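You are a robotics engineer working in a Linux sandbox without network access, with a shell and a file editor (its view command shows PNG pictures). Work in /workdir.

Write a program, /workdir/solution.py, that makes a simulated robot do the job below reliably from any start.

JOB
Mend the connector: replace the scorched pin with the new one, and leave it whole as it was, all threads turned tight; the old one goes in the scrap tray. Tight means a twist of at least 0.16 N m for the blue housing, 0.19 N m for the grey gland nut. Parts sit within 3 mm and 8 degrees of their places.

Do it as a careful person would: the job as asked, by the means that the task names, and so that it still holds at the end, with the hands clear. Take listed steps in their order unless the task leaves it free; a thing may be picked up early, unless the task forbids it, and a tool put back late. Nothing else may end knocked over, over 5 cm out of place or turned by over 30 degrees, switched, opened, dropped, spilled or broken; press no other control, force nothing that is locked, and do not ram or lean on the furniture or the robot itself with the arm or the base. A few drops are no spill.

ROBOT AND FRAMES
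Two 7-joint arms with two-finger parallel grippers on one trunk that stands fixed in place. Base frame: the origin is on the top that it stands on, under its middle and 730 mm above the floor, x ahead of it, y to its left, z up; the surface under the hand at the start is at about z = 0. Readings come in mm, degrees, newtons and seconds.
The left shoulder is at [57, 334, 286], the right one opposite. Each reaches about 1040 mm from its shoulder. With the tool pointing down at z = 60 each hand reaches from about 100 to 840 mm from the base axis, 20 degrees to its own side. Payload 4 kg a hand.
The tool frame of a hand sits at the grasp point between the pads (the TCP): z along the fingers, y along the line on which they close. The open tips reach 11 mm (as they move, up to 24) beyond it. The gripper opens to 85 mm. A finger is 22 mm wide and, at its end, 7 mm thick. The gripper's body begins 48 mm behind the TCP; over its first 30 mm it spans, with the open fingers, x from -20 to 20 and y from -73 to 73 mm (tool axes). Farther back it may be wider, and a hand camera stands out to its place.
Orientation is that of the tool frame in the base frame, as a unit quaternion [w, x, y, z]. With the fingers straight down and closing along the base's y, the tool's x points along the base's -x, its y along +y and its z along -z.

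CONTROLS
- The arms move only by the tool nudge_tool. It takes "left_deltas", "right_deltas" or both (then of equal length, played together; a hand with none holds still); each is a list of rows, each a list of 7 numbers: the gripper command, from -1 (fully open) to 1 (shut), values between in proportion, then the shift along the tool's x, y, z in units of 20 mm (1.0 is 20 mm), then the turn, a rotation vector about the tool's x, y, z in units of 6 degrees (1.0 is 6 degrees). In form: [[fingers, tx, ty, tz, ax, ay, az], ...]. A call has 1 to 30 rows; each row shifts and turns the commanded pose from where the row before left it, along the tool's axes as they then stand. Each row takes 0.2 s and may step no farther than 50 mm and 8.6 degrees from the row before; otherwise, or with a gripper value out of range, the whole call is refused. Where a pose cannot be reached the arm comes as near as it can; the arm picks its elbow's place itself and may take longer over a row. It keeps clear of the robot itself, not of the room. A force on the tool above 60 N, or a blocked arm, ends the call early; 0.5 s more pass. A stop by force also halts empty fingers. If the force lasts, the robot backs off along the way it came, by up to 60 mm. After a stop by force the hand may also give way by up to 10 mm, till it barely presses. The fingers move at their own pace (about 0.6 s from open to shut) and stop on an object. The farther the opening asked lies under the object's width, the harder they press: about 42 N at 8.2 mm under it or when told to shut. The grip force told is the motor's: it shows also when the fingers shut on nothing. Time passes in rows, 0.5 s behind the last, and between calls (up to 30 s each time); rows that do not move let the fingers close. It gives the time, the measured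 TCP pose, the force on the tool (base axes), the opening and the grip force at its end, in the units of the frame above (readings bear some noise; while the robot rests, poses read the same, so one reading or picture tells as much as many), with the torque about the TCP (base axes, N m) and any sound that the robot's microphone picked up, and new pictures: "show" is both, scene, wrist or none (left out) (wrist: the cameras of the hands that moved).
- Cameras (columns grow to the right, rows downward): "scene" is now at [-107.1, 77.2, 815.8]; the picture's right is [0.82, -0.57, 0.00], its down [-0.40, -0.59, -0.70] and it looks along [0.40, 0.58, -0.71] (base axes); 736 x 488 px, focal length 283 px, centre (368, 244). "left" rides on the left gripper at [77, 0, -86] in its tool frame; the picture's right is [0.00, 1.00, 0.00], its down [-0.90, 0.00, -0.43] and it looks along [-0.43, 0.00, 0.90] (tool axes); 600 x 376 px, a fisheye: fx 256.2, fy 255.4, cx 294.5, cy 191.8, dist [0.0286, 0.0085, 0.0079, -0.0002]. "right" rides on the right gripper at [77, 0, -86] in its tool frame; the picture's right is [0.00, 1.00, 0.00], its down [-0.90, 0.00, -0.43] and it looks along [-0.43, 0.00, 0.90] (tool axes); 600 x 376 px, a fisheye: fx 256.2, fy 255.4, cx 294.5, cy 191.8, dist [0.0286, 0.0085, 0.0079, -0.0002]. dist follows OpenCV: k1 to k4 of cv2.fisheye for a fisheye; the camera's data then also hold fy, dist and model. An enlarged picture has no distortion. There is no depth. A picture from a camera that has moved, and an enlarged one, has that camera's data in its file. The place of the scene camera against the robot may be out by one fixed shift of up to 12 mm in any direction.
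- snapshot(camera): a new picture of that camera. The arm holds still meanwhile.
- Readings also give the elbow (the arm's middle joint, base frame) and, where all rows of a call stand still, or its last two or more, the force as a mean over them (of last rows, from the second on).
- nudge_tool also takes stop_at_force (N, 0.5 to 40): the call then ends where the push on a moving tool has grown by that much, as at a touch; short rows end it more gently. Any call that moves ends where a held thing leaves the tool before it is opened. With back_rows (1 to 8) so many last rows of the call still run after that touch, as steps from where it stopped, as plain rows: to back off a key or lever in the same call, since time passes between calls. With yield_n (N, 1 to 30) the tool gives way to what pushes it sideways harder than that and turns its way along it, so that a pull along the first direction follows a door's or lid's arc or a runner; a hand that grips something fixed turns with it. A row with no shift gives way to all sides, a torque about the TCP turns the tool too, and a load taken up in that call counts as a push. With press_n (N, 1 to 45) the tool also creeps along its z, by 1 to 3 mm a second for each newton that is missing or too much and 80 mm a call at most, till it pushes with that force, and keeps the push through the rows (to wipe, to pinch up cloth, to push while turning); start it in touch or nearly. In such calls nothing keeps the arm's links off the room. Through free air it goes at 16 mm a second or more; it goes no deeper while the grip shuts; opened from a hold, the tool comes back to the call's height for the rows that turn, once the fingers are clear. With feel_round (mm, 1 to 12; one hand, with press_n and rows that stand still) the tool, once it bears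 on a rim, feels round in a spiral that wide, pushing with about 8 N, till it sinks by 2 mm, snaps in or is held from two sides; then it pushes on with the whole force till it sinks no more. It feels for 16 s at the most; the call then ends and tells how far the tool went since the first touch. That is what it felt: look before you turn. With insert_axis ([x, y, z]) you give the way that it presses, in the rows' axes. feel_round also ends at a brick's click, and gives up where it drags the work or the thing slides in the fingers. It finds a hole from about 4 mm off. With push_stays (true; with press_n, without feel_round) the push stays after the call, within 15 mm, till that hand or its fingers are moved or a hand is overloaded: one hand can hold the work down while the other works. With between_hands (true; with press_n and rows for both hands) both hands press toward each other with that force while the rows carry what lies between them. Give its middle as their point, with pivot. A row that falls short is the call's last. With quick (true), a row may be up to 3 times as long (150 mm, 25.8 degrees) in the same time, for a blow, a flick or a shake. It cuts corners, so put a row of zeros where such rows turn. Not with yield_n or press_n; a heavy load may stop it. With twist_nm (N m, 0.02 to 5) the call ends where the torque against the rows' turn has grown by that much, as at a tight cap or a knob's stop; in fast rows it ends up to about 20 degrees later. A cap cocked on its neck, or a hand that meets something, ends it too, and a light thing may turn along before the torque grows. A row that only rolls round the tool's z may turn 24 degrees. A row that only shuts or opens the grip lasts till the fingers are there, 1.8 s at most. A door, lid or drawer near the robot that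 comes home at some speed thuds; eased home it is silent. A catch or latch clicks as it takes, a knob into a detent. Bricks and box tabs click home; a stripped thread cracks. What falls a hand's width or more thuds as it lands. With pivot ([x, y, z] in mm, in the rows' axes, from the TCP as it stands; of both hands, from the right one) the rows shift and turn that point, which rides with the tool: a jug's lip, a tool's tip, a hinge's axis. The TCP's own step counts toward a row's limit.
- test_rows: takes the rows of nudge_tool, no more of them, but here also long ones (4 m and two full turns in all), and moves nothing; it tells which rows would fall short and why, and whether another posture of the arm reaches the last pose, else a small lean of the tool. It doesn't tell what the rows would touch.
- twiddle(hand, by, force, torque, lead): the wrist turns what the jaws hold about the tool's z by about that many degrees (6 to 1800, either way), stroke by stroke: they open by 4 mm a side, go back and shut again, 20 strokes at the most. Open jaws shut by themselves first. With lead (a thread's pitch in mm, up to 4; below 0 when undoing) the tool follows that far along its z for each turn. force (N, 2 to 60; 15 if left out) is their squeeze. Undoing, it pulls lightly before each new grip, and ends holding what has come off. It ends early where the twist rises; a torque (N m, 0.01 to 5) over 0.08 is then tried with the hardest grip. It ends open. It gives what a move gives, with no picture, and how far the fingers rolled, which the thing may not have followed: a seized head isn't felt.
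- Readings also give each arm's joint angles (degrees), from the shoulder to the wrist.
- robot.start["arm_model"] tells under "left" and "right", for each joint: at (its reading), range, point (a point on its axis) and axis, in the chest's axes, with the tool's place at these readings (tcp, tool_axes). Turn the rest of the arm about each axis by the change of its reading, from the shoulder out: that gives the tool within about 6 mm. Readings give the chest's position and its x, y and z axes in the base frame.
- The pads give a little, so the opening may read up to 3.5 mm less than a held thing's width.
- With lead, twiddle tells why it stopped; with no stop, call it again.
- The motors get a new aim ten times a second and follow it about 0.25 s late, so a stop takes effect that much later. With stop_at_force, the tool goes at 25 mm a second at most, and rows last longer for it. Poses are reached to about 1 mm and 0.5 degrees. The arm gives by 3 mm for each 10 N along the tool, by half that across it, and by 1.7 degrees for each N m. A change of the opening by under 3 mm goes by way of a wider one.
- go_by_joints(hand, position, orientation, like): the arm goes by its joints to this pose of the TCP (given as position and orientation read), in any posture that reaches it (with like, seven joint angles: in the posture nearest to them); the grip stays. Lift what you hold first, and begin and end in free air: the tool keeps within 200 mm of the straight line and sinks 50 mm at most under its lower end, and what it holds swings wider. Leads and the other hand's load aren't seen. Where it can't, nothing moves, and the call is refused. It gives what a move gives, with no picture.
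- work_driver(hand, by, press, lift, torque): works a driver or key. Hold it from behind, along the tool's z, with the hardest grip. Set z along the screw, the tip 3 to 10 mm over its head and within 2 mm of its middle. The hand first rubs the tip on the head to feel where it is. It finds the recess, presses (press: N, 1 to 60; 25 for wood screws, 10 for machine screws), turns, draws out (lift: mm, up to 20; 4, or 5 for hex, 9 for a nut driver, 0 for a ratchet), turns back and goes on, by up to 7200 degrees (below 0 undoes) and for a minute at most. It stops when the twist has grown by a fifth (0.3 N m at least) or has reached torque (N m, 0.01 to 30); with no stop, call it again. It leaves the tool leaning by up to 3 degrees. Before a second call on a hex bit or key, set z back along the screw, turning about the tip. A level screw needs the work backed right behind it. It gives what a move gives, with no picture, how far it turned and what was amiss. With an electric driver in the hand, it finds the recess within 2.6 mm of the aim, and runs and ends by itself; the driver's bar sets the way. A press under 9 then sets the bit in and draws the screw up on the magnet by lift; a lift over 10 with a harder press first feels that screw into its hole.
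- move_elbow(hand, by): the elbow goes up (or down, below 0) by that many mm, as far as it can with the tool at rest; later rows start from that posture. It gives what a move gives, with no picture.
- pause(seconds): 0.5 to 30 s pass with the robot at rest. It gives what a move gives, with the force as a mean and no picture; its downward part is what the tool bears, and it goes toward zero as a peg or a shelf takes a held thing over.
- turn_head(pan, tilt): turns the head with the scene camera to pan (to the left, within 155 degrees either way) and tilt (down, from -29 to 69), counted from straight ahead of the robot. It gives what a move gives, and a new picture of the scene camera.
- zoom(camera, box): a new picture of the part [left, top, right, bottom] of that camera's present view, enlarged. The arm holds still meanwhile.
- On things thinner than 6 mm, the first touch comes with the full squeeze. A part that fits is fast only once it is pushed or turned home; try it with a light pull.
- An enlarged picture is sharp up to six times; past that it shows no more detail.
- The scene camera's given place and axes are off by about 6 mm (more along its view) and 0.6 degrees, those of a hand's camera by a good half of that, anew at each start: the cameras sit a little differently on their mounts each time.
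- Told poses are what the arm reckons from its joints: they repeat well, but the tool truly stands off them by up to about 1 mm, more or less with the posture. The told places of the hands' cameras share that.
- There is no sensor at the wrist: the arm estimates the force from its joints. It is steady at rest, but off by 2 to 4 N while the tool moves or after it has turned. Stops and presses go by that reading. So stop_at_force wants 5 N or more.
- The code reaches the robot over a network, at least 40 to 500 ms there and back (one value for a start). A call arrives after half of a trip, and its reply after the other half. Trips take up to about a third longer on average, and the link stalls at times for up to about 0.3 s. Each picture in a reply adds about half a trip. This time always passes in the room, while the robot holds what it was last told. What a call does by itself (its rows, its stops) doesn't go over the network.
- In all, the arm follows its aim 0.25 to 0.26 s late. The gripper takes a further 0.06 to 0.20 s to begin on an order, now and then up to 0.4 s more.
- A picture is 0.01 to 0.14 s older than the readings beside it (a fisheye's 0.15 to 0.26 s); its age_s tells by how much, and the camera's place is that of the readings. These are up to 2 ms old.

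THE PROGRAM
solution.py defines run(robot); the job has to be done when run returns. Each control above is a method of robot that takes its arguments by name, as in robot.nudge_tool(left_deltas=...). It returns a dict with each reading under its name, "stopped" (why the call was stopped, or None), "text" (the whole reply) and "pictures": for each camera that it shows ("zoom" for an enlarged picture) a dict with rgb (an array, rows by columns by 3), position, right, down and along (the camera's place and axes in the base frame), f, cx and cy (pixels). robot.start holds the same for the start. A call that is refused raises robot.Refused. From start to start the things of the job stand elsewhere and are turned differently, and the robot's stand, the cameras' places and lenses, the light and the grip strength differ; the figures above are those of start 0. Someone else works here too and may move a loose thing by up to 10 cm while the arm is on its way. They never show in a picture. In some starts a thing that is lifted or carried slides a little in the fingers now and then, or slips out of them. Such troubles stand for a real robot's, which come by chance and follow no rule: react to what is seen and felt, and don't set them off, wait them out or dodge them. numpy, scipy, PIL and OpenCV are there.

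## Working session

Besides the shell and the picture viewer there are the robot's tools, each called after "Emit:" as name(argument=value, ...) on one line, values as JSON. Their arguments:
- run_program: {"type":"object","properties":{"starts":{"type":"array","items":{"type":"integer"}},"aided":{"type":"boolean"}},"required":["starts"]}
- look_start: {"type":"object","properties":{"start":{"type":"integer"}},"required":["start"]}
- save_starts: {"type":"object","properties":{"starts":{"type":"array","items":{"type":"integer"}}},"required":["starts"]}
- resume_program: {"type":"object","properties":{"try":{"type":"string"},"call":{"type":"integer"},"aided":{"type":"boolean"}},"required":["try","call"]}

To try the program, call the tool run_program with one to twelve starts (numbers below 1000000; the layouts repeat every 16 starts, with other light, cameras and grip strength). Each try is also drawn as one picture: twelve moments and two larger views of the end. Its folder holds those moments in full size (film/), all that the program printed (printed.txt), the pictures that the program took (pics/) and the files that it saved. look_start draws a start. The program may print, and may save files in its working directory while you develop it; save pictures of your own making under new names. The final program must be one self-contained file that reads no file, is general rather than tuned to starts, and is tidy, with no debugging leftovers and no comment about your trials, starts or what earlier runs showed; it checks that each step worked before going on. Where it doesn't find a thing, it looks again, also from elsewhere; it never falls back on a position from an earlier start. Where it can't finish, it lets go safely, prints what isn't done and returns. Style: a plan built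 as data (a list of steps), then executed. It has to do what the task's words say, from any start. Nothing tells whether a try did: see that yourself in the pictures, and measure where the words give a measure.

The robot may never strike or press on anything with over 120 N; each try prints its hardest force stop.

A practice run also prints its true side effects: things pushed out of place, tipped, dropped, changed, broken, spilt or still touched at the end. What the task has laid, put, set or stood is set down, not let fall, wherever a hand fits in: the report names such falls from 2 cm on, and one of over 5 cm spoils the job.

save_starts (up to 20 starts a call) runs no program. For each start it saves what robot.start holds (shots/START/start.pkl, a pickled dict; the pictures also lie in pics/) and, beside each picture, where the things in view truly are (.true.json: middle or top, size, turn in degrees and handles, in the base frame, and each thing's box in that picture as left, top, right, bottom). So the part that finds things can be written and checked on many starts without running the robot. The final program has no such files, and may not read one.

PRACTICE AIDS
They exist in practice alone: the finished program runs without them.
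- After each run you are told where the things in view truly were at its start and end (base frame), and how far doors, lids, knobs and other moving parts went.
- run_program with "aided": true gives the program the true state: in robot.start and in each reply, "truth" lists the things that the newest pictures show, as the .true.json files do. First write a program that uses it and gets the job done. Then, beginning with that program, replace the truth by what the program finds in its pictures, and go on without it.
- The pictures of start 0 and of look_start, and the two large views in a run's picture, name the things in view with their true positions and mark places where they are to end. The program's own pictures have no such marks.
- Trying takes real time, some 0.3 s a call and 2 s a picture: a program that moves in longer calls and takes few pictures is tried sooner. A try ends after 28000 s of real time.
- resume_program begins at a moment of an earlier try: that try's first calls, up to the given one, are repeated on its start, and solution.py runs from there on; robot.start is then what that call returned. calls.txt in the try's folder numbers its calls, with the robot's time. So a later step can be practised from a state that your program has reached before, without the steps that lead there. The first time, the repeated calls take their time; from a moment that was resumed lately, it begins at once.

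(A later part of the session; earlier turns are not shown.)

```bash
cd /workdir && cat src/d_hand.py src/b_shapes.py; cat dev/wrap.py
```

```text
# ---------------------------------------------------------------- the hand

class Trouble(Exception):
    """Something went wrong that another attempt may mend."""


class Hand:
    """One arm with its camera. It keeps count of the commanded pose, which the rows add to."""

    def __init__(self, robot, side):
        self.robot, self.side = robot, side
        self.yaw, self.joints = 0., robot.start[side + '_joint angles']
        self.read(robot.start)
        self.resync()
        self.asked_width = self.width
        self.lens = View(robot.start['pictures'][side])
        self.bracket = self.tool.inverse() @ self.lens.told
        self.mount, self.cramped = None, False
        self.note_posture()

    def note_posture(self):
        """Remembers this posture, and the yaw at which the wrist is in the middle of its range."""
        self.easy_yaw = self.yaw + self.joints[6]
        self.easy_joints = [*self.joints[:6], 0.]

    def relax(self, at):
        """Goes to that point in the remembered posture."""
        x, y, z, w = map(float, Rotation.from_matrix(tool_axes(self.easy_yaw)).as_quat())
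        self.read(self.robot.go_by_joints(hand=self.side, position=[*map(float, at)], orientation=[w, x, y, z],
                                          like=self.easy_joints))
        self.yaw, self.wrist_turned, self.cramped = self.easy_yaw, 0., False
        self.resync()

    def read(self, reply):
        w, x, y, z = reply[self.side + '_orientation']
        self.tool = Pose(np.array(reply[self.side + '_position'], float), Rotation.from_quat([x, y, z, w]).as_matrix())
        self.width = reply[self.side + '_width']
        self.stopped = reply.get('stopped')
        joints = reply[self.side + '_joint angles']
        self.wrist_turned, self.joints = joints[6] - self.joints[6], joints

    def resync(self):
        """Takes the measured pose as the commanded one."""
        self.aim = self.tool
        self.yaw = nearest_angle(bearing(self.tool.axes[:, 1]) - 90, self.yaw - self.wrist_turned)
        self.pitch = float(np.degrees(np.arctan2(-self.tool.axis @ heading(self.yaw), -self.tool.axis[2])))

    def rows_through(self, poses):
        fingers = float(np.clip(1 - 2 * self.asked_width / 85, -1, 1))
        return [[fingers, *map(float, a.inner(b.at) / 20), *map(float, turn_vector(a.axes.T @ b.axes) / 6)]
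                for a, b in zip([self.aim, *poses], poses)]

    def path(self, at, yaw, pitch, pace, turn_pace=7.5):
        """Poses from the commanded one to that one, starting and ending gently."""
        askew = turn_vector(self.aim.axes @ tool_axes(self.yaw, self.pitch).T)
        length = np.linalg.norm(at - self.aim.at)
        angle = np.hypot(yaw - self.yaw, pitch - self.pitch) + np.linalg.norm(askew)
        shares = np.ones(max(1, int(np.ceil(max(length / pace, angle / turn_pace)))))
        if length / len(shares) > 8 or angle / len(shares) > 4:
            shares = np.r_[.5, shares[1:], .5, .2, .05]
        start, change = np.array([self.yaw, self.pitch]), np.array([yaw - self.yaw, pitch - self.pitch])
        return [Pose(self.aim.at + s * (at - self.aim.at), turn(askew * (1 - s)) @ tool_axes(*(start + s * change)))
                for s in np.cumsum(shares) / shares.sum()]

    def play(self, poses, **options):
        """Moves through the poses; tells whether the arm got to the last one."""
        for start in range(0, len(poses), 30):
            batch = poses[start:start + 30]
            reply = self.robot.nudge_tool(**{self.side + '_deltas': self.rows_through(batch)}, **options)
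            self.read(reply)
            miss = self.tool.at - batch[-1].at
            if (self.stopped or 'out of reach' in reply['text'] or np.linalg.norm(miss) > 10
                    or np.linalg.norm(turn_vector(self.tool.axes.T @ batch[-1].axes)) > 4):
                self.resync()
                self.cramped = not self.stopped
                return False
            self.aim = batch[-1].shifted(miss * (np.abs(miss) > 1.7))
            self.yaw = nearest_angle(bearing(self.aim.axes[:, 1]) - 90, self.yaw - self.wrist_turned)
        return True

    def move(self, at=None, yaw=None, pitch=None, pace=28.):
        """A move through free air."""
        at = self.aim.at if at is None else at
        yaw, pitch = self.yaw if yaw is None else yaw, self.pitch if pitch is None else pitch
        if not self.play(self.path(at, yaw, pitch, pace)):
            raise Trouble(self.stopped or 'the arm fell short')
        self.yaw, self.pitch = yaw, pitch

    def twist(self, by, lead):
        """Turns clockwise by that angle, following a thread; tells whether nothing hard was met."""
        poses = self.path(self.aim.at - UP * lead * by / 360, self.yaw - by, self.pitch, 28)
        return self.play(poses, twist_nm=.55) if by > 0 else self.play(poses)

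    def feel(self, by, pace, force=8.):
        """A straight move that ends at a touch; tells whether it went all the way."""
        start, yaw, pitch = self.aim, self.yaw, self.pitch
        count = max(1, int(np.ceil(np.linalg.norm(by) / pace)))
        free = self.play([start.shifted(by * (i + 1) / count) for i in range(count)], stop_at_force=force)
        if not free and 'as much as was asked' in (self.stopped or ''):
            self.aim = start.shifted(unit(by) * ((self.tool.at - start.at) @ unit(by)))
            self.yaw, self.pitch = yaw, pitch
        return free

    def settle(self, point, goal, within=.45):
        """Brings a point of the tool frame over goal; it ends moving down, as the next move will."""
        for _ in range(5):
            miss = at_height(goal - self.tool.outer(point), 0)
            if np.linalg.norm(miss) < within:
                break
            level = self.aim.shifted(.8 * miss)
            if not self.play([level.shifted(2.5 * UP), level]):
                raise Trouble(self.stopped or 'the arm fell short')

    def reaches(self, *stances):
        """Whether the arm can turn its wrist and then go through these places, yaws and pitches."""
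        turning = [(self.aim.at, yaw, 0) for yaw in np.linspace(self.yaw, stances[0][1], 4)[1:]]
        rows = self.rows_through([Pose(at, tool_axes(yaw, pitch)) for at, yaw, pitch in [*turning, *stances]])
        return 'fall short' not in self.robot.test_rows(**{self.side + '_deltas': rows})['text']

    def fingers(self, width):
        """Opens to that width; 0 grips."""
        self.asked_width = width
        self.play([self.aim])

    def twiddle(self, **options):
        self.read(self.robot.twiddle(hand=self.side, **options))
        self.resync()
        self.asked_width = self.width

    def view(self, picture):
        view = View(picture, width=self.width, mount=self.mount)
        view.tool = self.tool = view.told @ self.bracket.inverse()
        return view

    def snapshot(self):
        return self.view(self.robot.snapshot(camera=self.side)['pictures'][self.side])

    def look(self, point, radius):
        """An enlarged picture of what lies within radius of the point."""
        self.lens.told = self.tool @ self.bracket
        self.lens.correct(self.mount)
        size = np.array(self.lens.rgb.shape[1::-1])
        half = int(np.clip(radius / self.lens.pixel_size(point), size[0] / 12, size[1] / 2 - 1))
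        u, v = (int(c) for c in np.clip(self.lens.project(point), half, size - half))
        reply = self.robot.zoom(camera=self.side, box=[u - half, v - half, u + half, v + half])
        return self.view(reply['pictures']['zoom'])

# ---------------------------------------------------------------- the parts

Wall = namedtuple('Wall', 'r0 z0 r1 z1 cue x y', defaults=(0., 0.))
Ring = namedtuple('Ring', 'r z cue x y', defaults=(0., 0.))


@dataclass
class Shape:
    """Turned parts, z up from the foot. A cue names the colour step that is seen at an edge."""
    walls: list
    rings: list

    def __add__(self, other):
        return Shape(self.walls + other.walls, self.rings + other.rings)

    def moved(self, by):
        x, y, z = by
        return Shape([w._replace(x=w.x + x, y=w.y + y, z0=w.z0 + z, z1=w.z1 + z) for w in self.walls],
                     [r._replace(x=r.x + x, y=r.y + y, z=r.z + z) for r in self.rings])

    def middle(self, pose):
        return pose.outer(UP * self.height / 2)

    @property
    def height(self):
        return max(wall.z1 for wall in self.walls)

    @property
    def radius(self):
        return max(wall.r0 + np.hypot(wall.x, wall.y) for wall in self.walls)

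    def skin(self):
        """Points all over the walls."""
        circle = np.array([heading(angle) for angle in range(0, 360, 15)])
        return np.vstack([circle * np.interp(z, [w.z0, w.z1], [w.r0, w.r1]) + [w.x, w.y, z]
                          for w in self.walls for z in np.linspace(w.z0, w.z1, 2 + int((w.z1 - w.z0) / 8))])

    def contains(self, points):
        inside, z = np.zeros(points.shape[:-1], bool), points[..., 2]
        for w in self.walls:
            r = np.hypot(points[..., 0] - w.x, points[..., 1] - w.y)
            inside |= (z >= w.z0) & (z <= w.z1) & (r < np.interp(z, [w.z0, w.z1], [w.r0, w.r1]) - .15)
        return inside

    def outline(self, eye, spacing):
        """Points on the edges as seen from eye, with their tangents, outward normals and cues."""
        pieces = []
        for ring in self.rings:
            angles = np.linspace(0, 2 * np.pi, max(12, int(2 * np.pi * ring.r / spacing)), endpoint=False)
            out = np.stack([np.cos(angles), np.sin(angles), 0 * angles], -1)
            pieces.append((out * ring.r + [ring.x, ring.y, ring.z], np.cross(UP, out), out, ring.cue))
        for w in self.walls:
            sight, slope = eye - [w.x, w.y, w.z0], (w.r1 - w.r0) / (w.z1 - w.z0)
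            grazing = (w.r0 + slope * sight[2]) / max(np.hypot(sight[0], sight[1]), 1e-6)
            if w.cue is None or abs(grazing) > .95:
                continue
            count = max(2, int((w.z1 - w.z0) * np.hypot(*unit(sight)[:2]) / spacing))
            rise = (np.arange(count)[:, None] + .5) / count * (w.z1 - w.z0)
            for side in (-1, 1):
                out = heading(bearing(sight) + side * np.degrees(np.arccos(grazing)))
                points = out * (w.r0 + slope * rise) + UP * rise + [w.x, w.y, w.z0]
                pieces.append((points, 0 * points + unit(UP + slope * out), 0 * points + out, w.cue))
        points, tangents, normals = (np.vstack([piece[i] for piece in pieces]) for i in range(3))
        return points, tangents, normals, np.concatenate([[piece[3]] * len(piece[0]) for piece in pieces])


def pin_shape(metal, sleeve, top):
    return Shape(
        [Wall(3, 2, 3, 42, metal), Wall(5.8, 42, 5.8, 46, metal), Wall(4.55, 46, 4.55, 60, sleeve),
         Wall(4.55, 60, 3, 62, None)],
        [Ring(3, 2, metal), Ring(5.8, 42, metal), Ring(5.8, 46, 'any'), Ring(4.55, 60, 'any'), Ring(2.2, 62, top)])


PIN_PLACES = [13 * heading(angle) for angle in (0, 120, 240)]
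ANY_PIN = pin_shape('any', 'any', 'any')
NEW_PIN = pin_shape('any', 'dark', 'dark')
BRASS_PIN = pin_shape('brass', 'dark', 'dark')
OLD_PIN = pin_shape('dark', 'dark', 'any')
HOUSING = Shape(
    [Wall(27.25, 0, 27.25, 54, 'blue'), Wall(27.25, 54, 15, 68, 'blue'),
     Wall(17.3, 68, 17.3, 80.5, None), Wall(17.3, 80.5, 13, 87, None)],
    [Ring(27.25, 0, 'blue'), Ring(27.25, 54, 'blue'), Ring(13, 87, 'any'), Ring(6.9, 87, 'dark')])
LINER = Shape(
    [Wall(20.9, 0, 20.9, 30, 'any'), Wall(20.9, 30, 20.9, 33, 'dark'), Wall(9.8, 33, 9.8, 45, None)],
    [Ring(20.9, 0, 'any'), Ring(20.9, 30, 'dark'), Ring(20.9, 33, 'dark')])
KEEPER = Shape(
    [Wall(20.45, 0, 20.45, 5, 'red'), Wall(5, 5, 5, 26, None), Wall(5, 26, 4, 27, None)],
    [Ring(20.45, 0, 'red'), Ring(20.45, 5, 'red'), Ring(4, 27, 'any')]
    + [Ring(5.05, 5, 'any', x, y) for x, y, _ in PIN_PLACES])
# The holder with the shroud and its white insert; heights count from the board's top.
SHROUD = Shape(
    [Wall(32, 10, 32, 36, None), Wall(25, 36, 25, 49, None), Wall(27.9, 49, 27.9, 56, 'blue'),
     Wall(23, 56, 23, 64, None)],
    [Ring(27.9, 56, 'blue'), Ring(23, 56, 'not blue'), Ring(23, 64, 'not blue')])
EMPTY_HOLE = Shape([], [Ring(3.4, 64, 'dark')]).moved(PIN_PLACES[0])
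PLATE = Shape([Wall(72, 0, 72, 10, None)], [])
BLOCK = Shape([Wall(15, 0, 15, 30, None)], [])
TRAY = Shape([Wall(45, 0, 45, 22, None, x) for x in (-20, 20)], [])
TRAY_SIZE, TRAY_FLOOR = np.array([110., 80.]), 4.



# ======== development wrapper (not part of the final program)
import time as _time, pickle as _pk, sys as _sys, traceback as _tb
_LOG = open('log.txt', 'a')
def _say(*a): print_(*a, file=_LOG, flush=True)
print_ = print
def print(*a): print_(*a); _say('PRINT', *a)
_T = {}; _N = [0]; _VIEWS = []
def _r(x, n=1): return np.round(np.asarray(x, float), n).tolist()
class _Spy:
    def __init__(s, robot): s._r = robot; s.start = robot.start; s.Refused = robot.Refused
    def __getattr__(s, name):
        def call(**k):
            caller = '<'.join(f.name for f in _tb.extract_stack()[-2:-8:-1] if f.name not in ('play', 'carry_out', 'run', '_run', 'wrapped'))
            r = _HOOK(s._r, name, k, caller) if _HOOK else None
            r = r or getattr(s._r, name)(**k); _N[0] += 1
            for t in r.pop('truth', None) or []:
                n = t['name']
                if 'centre' in t and any(x in n for x in ('pin', 'housing', 'clamp', 'liner', 'shroud', 'tray', 'steel')):
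                    o = _T.get(n); _T[n] = t
                    if o and (np.abs(np.subtract(o['centre'], t['centre'])).max() > 1.5 or abs(o['tilt'] - t['tilt']) > 1 or abs(o['yaw'] - t['yaw']) > 3):
                        _say('      T', n, t['centre'], t['yaw'], t['tilt'], t['foot_top_z'])
            if 'left_position' in r:
                w, x, y, z = r['left_orientation']; R = Rotation.from_quat([x, y, z, w]).as_matrix(); yaw = bearing(R[:, 1]) - 90
                extra = [l for l in r['text'].split('\n') if not l.startswith(('clock', 'left_', 'right_', 'chest', 'head pan', 'left joints allow', 'right joints allow'))]
                _say(f"#{_N[0]} {caller[:44]} t={r['clock']:.0f} p={_r(r['left_position'])} yaw={yaw:.0f} pit={np.degrees(np.arctan2(-R[:, 2] @ heading(yaw), -R[2, 2])):.1f} f={_r(r['left_force'], 0)} w={r['left_width']} j={[int(r['left_joint angles'][i]) for i in (0,1,2,6)]}", ' | '.join(extra).split('; the commanded')[0][:200])
            else: _say(f'#{_N[0]} {caller[:44]} {name}', r['text'][:160] if name == 'test_rows' else '')
            return r
        return call
_HOOK = None
_NAMES = {id(v): k for k, v in list(globals().items()) if isinstance(v, Shape)}
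_fit, _scan, _cal = fit, scan, calibrate
_BEST = {}
def _flush():
    for k, (n, q, txt) in _BEST.items(): _say(f'      {k} x{n}', txt)
    _BEST.clear()
def _note(key, q, txt):
    n, q0, t0 = _BEST.get(key, (0, -1, ''))
    _BEST[key] = (n + 1, q, txt) if q > q0 else (n + 1, q0, t0)
def fit(views, shape, guess, *a, **k):
    f = _fit(views, shape, guess, *a, **k); view = views[0]
    h = view.tool.inverse() @ f.pose if view.tool else f.pose
    _note('fit ' + _NAMES.get(id(shape), 'mix'), f.quality, f'q={f.quality:.2f} at={_r(f.pose.at)} yaw={f.pose.yaw:.1f} lean={f.pose.lean:.1f} hand={_r(h.at)}')
    return f
_suspects, _tri = suspects, triangulate
def _dump(kind, views, shape, rest, others):
    _pk.dump(([(v.picture, v.tool.at, v.tool.axes, v.width, v.camera.at, v.camera.axes) for v in views], _NAMES[id(shape)], rest, 0,
              [([tuple(w) for w in o.walls], [tuple(w) for w in o.rings], p.at, p.axes) for o, p in others]), open(f'{kind}{_N[0]}.pkl', 'wb'))
def _txt(shape, r): return f'q={r.quality:.2f} mid={_r(shape.middle(r.pose))} lean={r.pose.lean:.0f} way={bearing(r.pose.axis):.0f}'
def suspects(view, shape, guesses, others, twins):
    _flush(); t = _time.process_time(); r = _suspects(view, shape, guesses, others, twins); _BEST.clear()
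    if len(guesses) == 36: _dump('sus', [view], shape, [(g.at, g.axes, x) for g, x in guesses], others)
    _say('   SUSPECTS', _NAMES[id(shape)], len(guesses), ' | '.join(f'{_r(shape.middle(p), 0)} L{p.lean:.0f} w{bearing(p.axis):.0f}' for p in r), f'{_time.process_time() - t:.0f}s')
    return r
def triangulate(views, shape, pose, grid, others):
    _flush(); r = _tri(views, shape, pose, grid, others); _BEST.clear()
    _dump('tri', views, shape, [(pose.at, pose.axes, 0)], others)
    _say('   LOCATE', _NAMES[id(shape)], _txt(shape, r))
    return r
def calibrate(*a):
    m, p, q = _cal(*a); _flush(); _say('   CAL', _r(m.at, 2), _r(turn_vector(m.axes), 2), _r(p.at, 2), round(q, 2)); return m, p, q
_say0 = _say
def _say(*a):
    if _BEST and not str(a[0]).startswith('      '): _flush()
    _say0(*a)
_run, _carry = run, carry_out
def carry_out(job, title, *a):
    global _JOB
    _JOB = job; _say('STEP', title); return _carry(job, title, *a)
def run(robot):
    for t in robot.start.get('truth', []) or []:
        if 'centre' in t: _T[t['name']] = t
    try: _run(_Spy(robot))
    finally: _say('END')
```

```bash
cd /workdir && grep -n "STEP\|PRINT" runs/040_start53/log.txt; awk '/STEP put back the pin keeper/{f=1} f' runs/040_start53/log.txt | head -150 | cut -c1-230
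```

```text
1:STEP find the connector
24:STEP find the tray, the new pin and room to work
28:STEP unscrew the housing and set it aside
70:STEP set aside the liner with the cord clamp
98:STEP tell which pin is scorched
104:STEP set aside the pin keeper
130:STEP lay the scorched pin in the scrap tray
158:STEP put in the new pin
184:STEP put back the pin keeper
256:PRINT put back the pin keeper: the keeper does not go in
392:PRINT put back the pin keeper: the keeper does not go in
502:PRINT put back the pin keeper: the keeper does not go in
610:PRINT put back the pin keeper: the keeper does not go in
719:PRINT put back the pin keeper: the keeper does not go in
805:STEP put back the liner with the cord clamp
837:STEP put back the housing
867:STEP screw the housing tight
902:STEP screw the gland nut tight
914:STEP stand clear
916:PRINT The connector is mended and the scorched pin lies in the scrap tray.
STEP put back the pin keeper
#144 move<fly_over<hover<grasp<take t=275 p=[403.3, 561.7, 132.5] yaw=-105 pit=-0.1 f=[-1.0, 1.0, -1.0] w=22.4 j=[-20, 27, 19, -29] 
#145 move<fly_over<hover<grasp<take t=277 p=[510.8, 552.7, 132.7] yaw=-105 pit=-0.1 f=[-2.0, 1.0, 0.0] w=22.4 j=[-14, 36, 18, -37] 
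#146 fingers<hover<grasp<take<install t=278 p=[510.3, 552.9, 132.4] yaw=-105 pit=-0.1 f=[-1.0, 2.0, 1.0] w=29.6 j=[-14, 36, 18, -37] 
#147 look<remeasure<hover<grasp<take<install zoom 
      fit KEEPER x4 q=0.97 at=[509.9, 551.9, 9.5] yaw=74.1 lean=0.2 hand=[-1.0, 1.2, 122.9]
#148 move<grasp<take<install t=279 p=[510.3, 552.9, 132.4] yaw=-105 pit=-0.1 f=[-1.0, 2.0, 0.0] w=23.6 j=[-14, 36, 18, -37] 
#149 feel<lower<grasp<take<install t=283 p=[510.3, 552.9, 52.9] yaw=-105 pit=-0.1 f=[-0.0, -1.0, -1.0] w=23.6 j=[-16, 43, 16, -35] 
#150 settle<grasp<take<install t=284 p=[510.1, 552.1, 52.5] yaw=-105 pit=-0.1 f=[0.0, -1.0, 0.0] w=23.6 j=[-16, 43, 16, -35] 
#151 fingers<close_on<grasp<take<install t=285 p=[510.0, 552.1, 52.4] yaw=-105 pit=-0.1 f=[0.0, -1.0, 0.0] w=9.9 j=[-16, 43, 16, -35] 
#152 feel<take<install t=287 p=[510.3, 552.1, 67.7] yaw=-105 pit=-0.1 f=[-0.0, -1.0, -1.0] w=9.9 j=[-15, 42, 17, -35] 
#153 look<check_hold<take<install zoom 
      fit KEEPER x1 q=0.94 at=[509.8, 552.3, 25.0] yaw=73.9 lean=0.0 hand=[0.0, 0.6, 42.8]
#154 move<fly_over<put<install t=289 p=[510.0, 552.3, 174.1] yaw=-105 pit=-0.1 f=[-1.0, 1.0, -0.0] w=9.9 j=[-14, 33, 19, -38] 
#155 move<fly_over<put<install t=292 p=[399.1, 549.1, 173.7] yaw=-104 pit=0.0 f=[-0.0, -0.0, -0.0] w=9.5 j=[-17, 22, 21, -33] 
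#156 look<check_hold<put<install zoom 
      fit KEEPER x1 q=0.84 at=[399.3, 548.8, 130.8] yaw=74.1 lean=0.0 hand=[-0.0, 0.6, 42.9]
      fit BASE x1 q=0.91 at=[400.0, 547.9, 9.5] yaw=74.9 lean=0.0 hand=[-0.7, 1.5, 164.2]
#157 move<put<install t=293 p=[399.3, 549.1, 173.7] yaw=-103 pit=0.0 f=[-1.0, -1.0, -1.0] w=9.5 j=[-17, 22, 21, -33] 
#158 feel<put<install t=296 p=[399.5, 548.4, 140.4] yaw=-103 pit=0.0 f=[1.0, 1.0, 0.0] w=9.5 j=[-17, 25, 20, -32] 
#159 feel<put<install t=297 p=[400.3, 548.9, 136.1] yaw=-103 pit=0.0 f=[-0.0, -0.0, -1.0] w=9.5 j=[-18, 25, 20, -32] stopped in row 5 (left hand): the force on the tool changed by as much as was asked
#160 look<check_hold<put<install zoom 
      fit KEEPER x1 q=0.86 at=[400.0, 548.9, 93.0] yaw=74.8 lean=0.0 hand=[-0.1, 0.4, 43.0]
#161 move<put<install t=299 p=[400.1, 549.3, 146.6] yaw=-103 pit=0.0 f=[-1.0, 0.0, -0.0] w=9.5 j=[-17, 24, 20, -32] 
#162 look<check_hold<put<install zoom 
      fit KEEPER x1 q=0.84 at=[399.9, 549.5, 103.7] yaw=75.0 lean=0.0 hand=[-0.1, 0.4, 42.9]
      fit BASE x1 q=0.96 at=[399.5, 548.0, 9.5] yaw=74.9 lean=0.0 hand=[-1.7, 0.3, 137.2]
#163 move<put<install t=300 p=[399.4, 548.1, 146.4] yaw=-103 pit=0.0 f=[-1.0, 1.0, 0.0] w=9.5 j=[-17, 24, 20, -32] 
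#164 feel<put<install t=301 p=[399.5, 548.1, 140.7] yaw=-103 pit=0.0 f=[1.0, 0.0, 1.0] w=9.5 j=[-17, 25, 20, -32] 
#165 feel<put<install t=303 p=[400.1, 548.9, 135.6] yaw=-103 pit=0.0 f=[-0.0, -0.0, 0.0] w=9.9 j=[-18, 26, 20, -31] stopped in row 5 (left hand): the force on the tool changed by as much as was asked
#166 look<check_hold<put<install zoom 
      fit KEEPER x1 q=0.83 at=[399.4, 548.4, 92.9] yaw=74.6 lean=1.3 hand=[-0.8, 0.1, 42.8]
#167 move<put<install t=304 p=[399.0, 547.9, 147.0] yaw=-103 pit=0.0 f=[-0.0, -1.0, -1.0] w=9.9 j=[-17, 24, 20, -32] 
#168 look<check_hold<put<install zoom 
      fit KEEPER x1 q=0.82 at=[398.5, 547.5, 103.7] yaw=74.7 lean=1.0 hand=[-0.9, 0.1, 42.8]
      fit BASE x1 q=0.96 at=[400.0, 548.5, 9.5] yaw=74.9 lean=0.0 hand=[0.4, 1.2, 137.1]
#169 move<put<install t=305 p=[401.0, 548.4, 147.0] yaw=-103 pit=2.0 f=[-0.0, -1.0, -0.0] w=9.9 j=[-15, 24, 21, -35] 
#170 feel<put<install t=306 p=[400.9, 548.1, 140.7] yaw=-103 pit=2.0 f=[-1.0, -0.0, 1.0] w=9.9 j=[-15, 24, 21, -34] 
#171 feel<put<install t=308 p=[401.2, 548.2, 135.7] yaw=-103 pit=2.1 f=[0.0, 0.0, -0.0] w=9.9 j=[-16, 25, 21, -34] stopped in row 5 (left hand): the force on the tool changed by as much as was asked
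#172 look<check_hold<put<install zoom 
      fit KEEPER x1 q=0.83 at=[400.3, 548.6, 92.7] yaw=74.7 lean=0.0 hand=[-1.5, -0.1, 42.7]
#173 move<put<install t=309 p=[400.7, 547.8, 147.0] yaw=-103 pit=2.0 f=[-1.0, -0.0, -1.0] w=9.9 j=[-15, 24, 21, -35] 
#174 look<check_hold<put<install zoom 
      fit KEEPER x1 q=0.84 at=[399.8, 548.3, 103.9] yaw=74.3 lean=0.0 hand=[-1.6, -0.1, 42.8]
      fit BASE x1 q=0.96 at=[399.7, 548.6, 9.5] yaw=74.9 lean=0.0 hand=[-4.9, -0.2, 137.1]
#175 move<put<install t=310 p=[399.2, 548.0, 146.4] yaw=-102 pit=3.5 f=[0.0, -1.0, -1.0] w=9.9 j=[-14, 23, 22, -36] 
#176 feel<put<install t=312 p=[399.0, 548.1, 140.3] yaw=-102 pit=3.7 f=[1.0, 0.0, -1.0] w=9.9 j=[-14, 24, 22, -36] 
#177 settle<put<install t=312 p=[398.5, 547.2, 140.6] yaw=-102 pit=3.7 f=[-0.0, 0.0, -1.0] w=9.9 j=[-14, 24, 22, -36] 
#178 feel<put<install t=314 p=[398.1, 547.2, 136.3] yaw=-102 pit=3.7 f=[0.0, 0.0, 0.0] w=9.5 j=[-14, 24, 22, -36] stopped in row 4 (left hand): the force on the tool changed by as much as was asked
#179 look<check_hold<put<install zoom 
      fit KEEPER x1 q=0.85 at=[398.3, 548.4, 93.2] yaw=75.6 lean=0.0 hand=[-1.8, 0.4, 42.6]
#180 move<put<install t=315 p=[397.9, 546.8, 146.2] yaw=-102 pit=3.7 f=[-1.0, 1.0, 1.0] w=9.5 j=[-13, 23, 22, -37] 
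#181 look<check_hold<put<install zoom 
      fit KEEPER x1 q=0.87 at=[397.8, 547.5, 103.5] yaw=75.8 lean=0.0 hand=[-1.9, 0.4, 42.7]
      fit BASE x1 q=0.94 at=[399.8, 548.1, 9.5] yaw=74.9 lean=0.0 hand=[-7.0, 2.6, 136.5]
#182 move<put<install t=317 p=[399.3, 547.9, 145.7] yaw=-103 pit=4.6 f=[-1.0, 1.0, 1.0] w=9.5 j=[-13, 23, 22, -37] 
#183 feel<put<install t=318 p=[399.5, 547.5, 139.7] yaw=-103 pit=4.4 f=[-1.0, -0.0, 0.0] w=9.5 j=[-13, 23, 22, -37] 
#184 settle<put<install t=319 p=[398.5, 548.0, 139.6] yaw=-103 pit=4.6 f=[-0.0, -0.0, 0.0] w=9.5 j=[-13, 23, 22, -37] 
#185 settle<put<install t=320 p=[399.3, 547.4, 139.6] yaw=-103 pit=4.6 f=[0.0, -1.0, 0.0] w=9.5 j=[-13, 23, 22, -37] 
#186 feel<put<install t=322 p=[400.4, 547.7, 135.3] yaw=-103 pit=4.6 f=[0.0, 0.0, -1.0] w=9.5 j=[-13, 24, 22, -36] stopped in row 6 (left hand): the force on the tool changed by as much as was asked
#187 look<check_hold<put<install zoom 
      fit KEEPER x1 q=0.84 at=[399.7, 548.6, 92.5] yaw=75.0 lean=1.7 hand=[-3.0, 0.1, 42.4]
#188 move<put<install t=323 p=[399.6, 546.4, 146.5] yaw=-103 pit=4.5 f=[1.0, -0.0, -2.0] w=9.5 j=[-13, 23, 22, -37] 
#189 look<check_hold<put<install zoom 
      fit KEEPER x1 q=0.84 at=[398.9, 547.0, 103.7] yaw=74.9 lean=1.6 hand=[-3.1, 0.0, 42.5]
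      fit BASE x1 q=0.96 at=[399.9, 548.4, 9.5] yaw=74.9 lean=0.0 hand=[-8.9, 0.6, 136.5]
#190 move<put<install t=324 p=[399.0, 544.4, 145.2] yaw=-102 pit=7.7 f=[0.0, 2.0, -2.0] w=9.5 j=[-9, 22, 24, -41] 
#191 feel<put<install t=325 p=[399.7, 544.7, 140.4] yaw=-102 pit=7.6 f=[0.0, -0.0, 0.0] w=9.5 j=[-9, 22, 24, -41] 
#192 feel<put<install t=327 p=[400.4, 545.3, 135.8] yaw=-102 pit=7.7 f=[-0.0, -3.0, 1.0] w=9.5 j=[-10, 23, 24, -40] stopped in row 5 (left hand): the force on the tool changed by as much as was asked
#193 look<check_hold<put<install zoom 
      fit KEEPER x1 q=0.82 at=[400.4, 548.0, 93.1] yaw=75.9 lean=0.0 hand=[-3.1, 0.3, 42.4]
#194 move<put<install t=328 p=[399.5, 545.6, 145.9] yaw=-102 pit=7.7 f=[-0.0, -1.0, 0.0] w=9.5 j=[-9, 22, 24, -41] 
PRINT put back the pin keeper: the keeper does not go in
#195 feel<take<park<install t=329 p=[399.4, 545.4, 154.3] yaw=-102 pit=7.7 f=[-0.0, -1.0, -0.0] w=9.5 j=[-9, 21, 24, -41] 
#196 look<check_hold<take<park<install zoom 
      fit KEEPER x1 q=0.83 at=[399.7, 548.5, 111.3] yaw=76.1 lean=0.0 hand=[-3.2, 0.3, 42.4]
#197 move<fly_over<put<park<install t=331 p=[400.0, 545.3, 175.5] yaw=-102 pit=7.7 f=[1.0, 1.0, -2.0] w=9.5 j=[-8, 19, 25, -42] 
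#198 move<fly_over<put<park<install t=334 p=[509.8, 549.8, 175.7] yaw=-105 pit=7.8 f=[-2.0, 2.0, -0.0] w=9.5 j=[-7, 30, 22, -44] 
#199 look<check_hold<put<park<install zoom 
      fit KEEPER x1 q=0.85 at=[510.2, 552.6, 133.5] yaw=74.4 lean=0.0 hand=[-3.0, 0.3, 42.1]
#200 move<put<park<install t=335 p=[509.7, 549.9, 176.0] yaw=-105 pit=7.8 f=[-1.0, 1.0, -0.0] w=9.5 j=[-7, 30, 23, -44] 
#201 feel<put<park<install t=341 p=[510.2, 550.9, 60.7] yaw=-105 pit=7.8 f=[-0.0, -1.0, 1.0] w=9.5 j=[-10, 40, 19, -42] 
#202 feel<put<park<install t=342 p=[509.8, 549.1, 57.2] yaw=-105 pit=7.9 f=[1.0, 2.0, -0.0] w=9.5 j=[-9, 41, 19, -42] 
#203 feel<put<park<install t=344 p=[510.8, 548.8, 51.7] yaw=-105 pit=7.9 f=[0.0, -1.0, -0.0] w=9.5 j=[-9, 41, 19, -41] stopped in row 4 (left hand): the force on the tool changed by as much as was asked
#204 look<check_hold<put<park<install zoom 
      fit KEEPER x1 q=0.80 at=[511.5, 551.7, 9.3] yaw=74.0 lean=0.0 hand=[-3.1, 0.5, 42.2]
#205 fingers<let_go<put<park<install t=345 p=[510.2, 549.3, 51.7] yaw=-105 pit=7.9 f=[1.0, -1.0, -1.0] w=23.6 j=[-9, 41, 19, -41] 
#206 move<let_go<put<park<install t=347 p=[509.6, 545.7, 71.0] yaw=-105 pit=8.0 f=[1.0, -2.0, 0.0] w=23.6 j=[-8, 39, 20, -42] 
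#207 look<remeasure<put<park<install zoom 
      fit KEEPER x4 q=0.69 at=[510.9, 552.1, 9.5] yaw=73.5 lean=0.0 hand=[-2.3, 0.1, 61.5]
#208 feel<rise<overview<search<install t=354 p=[509.2, 546.5, 219.6] yaw=-105 pit=8.0 f=[-2.0, 1.0, -0.0] w=23.6 j=[-6, 27, 24, -45] 
#209 feel<rise<overview<search<install t=355 p=[509.2, 546.3, 225.1] yaw=-105 pit=8.0 f=[1.0, -0.0, -0.0] w=23.6 j=[-5, 27, 24, -45] 
#210 move<fly_over<overview<search<install t=357 p=[402.7, 560.3, 224.2] yaw=-136 pit=-0.0 f=[1.0, 1.0, -1.0] w=23.6 j=[-21, 19, 17, -4] 
#211 fingers<overview<search<install<install t=359 p=[402.9, 560.2, 224.4] yaw=-136 pit=-0.0 f=[2.0, 1.0, -2.0] w=85.1 j=[-21, 19, 17, -3] 
#212 look<sight<search<install<install zoom 
   SUSPECTS BRASS_PIN 8 [406.0, 564.0, 75.0] L0 w0 | [408.0, 566.0, 87.0] L0 w0 | [404.0, 562.0, 63.0] L0 w0 0s
#213 look<sight<search<install<install zoom 
      fit NEW_PIN x2 q=0.94 at=[403.4, 560.3, 34.4] yaw=-0.0 lean=0.7 hand=[0.3, 1.7, 189.8]
#214 move<fly_over<overview<search<install t=363 p=[404.3, 560.1, 224.8] yaw=-56 pit=-0.2 f=[-3.0, -2.0, -0.0] w=85.1 j=[-9, 20, 34, -76] 
#215 look<search<install<install zoom 
   LOCATE NEW_PIN q=0.93 mid=[403.6, 560.6, 65.0] lean=0 way=81
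#216 move<fly_over<hover<grasp<take t=366 p=[404.2, 560.8, 131.7] yaw=-105 pit=-0.1 f=[-1.0, -1.0, 1.0] w=85.1 j=[-20, 27, 19, -29] 
#217 fingers<hover<grasp<take<install t=368 p=[404.3, 560.7, 131.7] yaw=-105 pit=-0.1 f=[-1.0, -1.0, 1.0] w=22.4 j=[-19, 27, 19, -29] 
#218 look<remeasure<hover<grasp<take<install zoom 
      fit BASE x1 q=0.93 at=[399.9, 548.4, 9.5] yaw=73.6 lean=0.0 hand=[-13.1, 0.2, 122.1]
      fit NEW_PIN x4 q=0.99 at=[403.6, 560.6, 33.9] yaw=-1.3 lean=1.1 hand=[-0.4, 0.5, 97.7]
#219 move<grasp<take<install<install t=369 p=[404.6, 561.7, 131.5] yaw=-105 pit=-0.1 f=[-1.0, -1.0, 1.0] w=22.4 j=[-20, 27, 19, -29] 
#220 feel<lower<grasp<take<install t=371 p=[404.7, 561.4, 105.6] yaw=-105 pit=-0.1 f=[-0.0, 1.0, 0.0] w=22.4 j=[-20, 30, 18, -28] 
#221 settle<grasp<take<install<install t=372 p=[404.0, 561.6, 105.7] yaw=-105 pit=-0.1 f=[-1.0, 2.0, 1.0] w=22.4 j=[-20, 30, 18, -28] 
#222 fingers<close_on<grasp<take<install t=373 p=[403.9, 561.6, 105.5] yaw=-105 pit=-0.1 f=[-1.0, 2.0, 1.0] w=8.7 j=[-20, 30, 18, -28] 
#223 feel<take<install<install t=376 p=[404.3, 560.8, 158.7] yaw=-105 pit=-0.1 f=[2.0, -0.0, -2.0] w=8.7 j=[-19, 24, 20, -30] 
#224 look<check_hold<take<install<install zoom 
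      fit NEW_PIN x1 q=0.92 at=[403.8, 560.2, 85.6] yaw=-1.2 lean=0.4 hand=[-0.9, 0.7, 72.9]
#225 move<fly_over<put<install<install t=378 p=[403.4, 561.6, 201.5] yaw=-105 pit=-0.1 f=[2.0, -1.0, -2.0] w=8.7 j=[-18, 21, 21, -32] 
#226 move<fly_over<put<install<install t=379 p=[404.1, 562.2, 201.1] yaw=-106 pit=-0.1 f=[3.0, -1.0, -2.0] w=8.7 j=[-18, 21, 21, -30] 
#227 look<check_hold<put<install<install zoom 
      fit NEW_PIN x1 q=0.96 at=[403.1, 561.0, 127.2] yaw=-2.5 lean=0.0 hand=[-1.2, 0.7, 73.6]
      fit BASE x1 q=0.91 at=[399.5, 548.1, 9.5] yaw=73.1 lean=0.0 hand=[-14.4, 1.3, 191.3]
#228 move<put<install<install t=380 p=[403.9, 561.8, 201.3] yaw=-106 pit=-0.1 f=[4.0, -1.0, -1.0] w=8.7 j=[-18, 21, 21, -30] 
#229 feel<put<install<install t=384 p=[404.0, 561.9, 149.8] yaw=-106 pit=-0.1 f=[-2.0, -1.0, -0.0] w=8.7 j=[-19, 25, 19, -28] 
#230 settle<put<install<install t=385 p=[403.7, 562.0, 150.0] yaw=-106 pit=-0.1 f=[-2.0, -0.0, -1.0] w=8.7 j=[-19, 25, 19, -28] 
#231 feel<put<install<install t=390 p=[403.1, 561.9, 105.7] yaw=-106 pit=-0.1 f=[-0.0, 2.0, 2.0] w=8.7 j=[-21, 30, 18, -26] stopped in row 20 (left hand): the force on the tool changed by as much as was asked
#232 look<check_hold<put<install<install zoom 
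      fit NEW_PIN x1 q=0.94 at=[402.4, 560.4, 31.5] yaw=-2.6 lean=0.0 hand=[-1.3, 0.7, 73.8]
#233 fingers<let_go<put<install<install t=391 p=[403.1, 561.8, 105.6] yaw=-106 pit=-0.1 f=[0.0, 2.0, 2.0] w=21.7 j=[-21, 30, 18, -26] 
#234 move<let_go<put<install<install t=393 p=[403.0, 561.9, 131.3] yaw=-106 pit=-0.1 f=[-1.0, 2.0, -0.0] w=21.7 j=[-20, 27, 19, -27] 
#235 look<remeasure<put<install<install zoom 
      fit BASE x1 q=0.94 at=[399.9, 548.3, 9.5] yaw=72.8 lean=0.0 hand=[-13.8, 1.9, 121.6]
      fit NEW_PIN x4 q=1.00 at=[402.7, 560.4, 31.8] yaw=-2.8 lean=0.1 hand=[-1.4, 1.1, 99.3]
#236 move<fly_over<hover<grasp<take t=396 p=[511.9, 552.4, 132.6] yaw=-107 pit=-0.1 f=[-2.0, 2.0, -1.0] w=21.7 j=[-14, 36, 18, -35] 
#237 fingers<hover<grasp<take<install t=396 p=[511.8, 552.5, 132.6] yaw=-107 pit=-0.1 f=[-2.0, 2.0, -1.0] w=26.2 j=[-14, 36, 18, -35] 
#238 look<remeasure<hover<grasp<take<install zoom 
      fit KEEPER x4 q=0.75 at=[510.8, 551.8, 9.4] yaw=72.7 lean=0.1 hand=[-0.9, 0.4, 123.0]
#239 move<grasp<take<install t=398 p=[511.8, 552.5, 132.6] yaw=-107 pit=-0.1 f=[-2.0, 2.0, -1.0] w=23.6 j=[-14, 36, 18, -35] 
#240 feel<lower<grasp<take<install t=402 p=[511.9, 552.2, 52.3] yaw=-107 pit=-0.1 f=[2.0, -2.0, 3.0] w=23.6 j=[-16, 44, 16, -33] 
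#241 settle<grasp<take<install t=403 p=[510.9, 551.4, 52.3] yaw=-107 pit=-0.1 f=[2.0, -3.0, 2.0] w=23.6 j=[-16, 43, 16, -33] 
#242 fingers<close_on<grasp<take<install t=404 p=[511.1, 552.4, 52.6] yaw=-107 pit=-0.1 f=[2.0, -3.0, 2.0] w=9.5 j=[-16, 43, 16, -33] 
#243 feel<take<install t=405 p=[511.0, 551.8, 67.4] yaw=-107 pit=-0.0 f=[-1.0, 2.0, -1.0] w=9.5 j=[-15, 42, 16, -34] 
#244 look<check_hold<take<install zoom 
      fit KEEPER x1 q=0.84 at=[510.7, 551.4, 24.3] yaw=72.1 lean=0.0 hand=[-0.5, 0.6, 43.1]
#245 move<fly_over<put<install t=408 p=[510.6, 551.5, 174.1] yaw=-107 pit=-0.1 f=[-0.0, 2.0, -1.0] w=9.5 j=[-14, 33, 19, -36] 
#246 move<fly_over<put<install t=411 p=[399.8, 549.3, 174.3] yaw=-106 pit=-0.1 f=[-2.0, 3.0, 0.0] w=9.5 j=[-17, 22, 21, -31] 
#247 look<check_hold<put<install zoom 
      fit KEEPER x1 q=0.83 at=[399.4, 548.4, 127.0] yaw=72.7 lean=0.0 hand=[-0.6, 0.5, 47.0]
      fit BASE x1 q=0.91 at=[399.5, 547.5, 9.5] yaw=72.9 lean=0.0 hand=[-1.4, 0.8, 164.4]
#248 move<put<install t=412 p=[399.5, 548.1, 174.0] yaw=-105 pit=-0.1 f=[-2.0, 3.0, -0.0] w=9.5 j=[-17, 22, 21, -31] 
#249 feel<put<install t=414 p=[399.8, 548.4, 143.7] yaw=-105 pit=-0.1 f=[2.0, -2.0, 0.0] w=9.5 j=[-18, 25, 20, -30] 
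#250 settle<put<install t=415 p=[399.6, 548.3, 144.1] yaw=-105 pit=-0.1 f=[1.0, -2.0, -0.0] w=9.5 j=[-18, 25, 20, -30] 
#251 feel<put<install t=417 p=[399.8, 547.9, 140.5] yaw=-105 pit=-0.1 f=[-0.0, -1.0, 0.0] w=9.5 j=[-18, 25, 20, -30] stopped in row 4 (left hand): the force on the tool changed by as much as was asked
#252 look<check_hold<put<install zoom 
```

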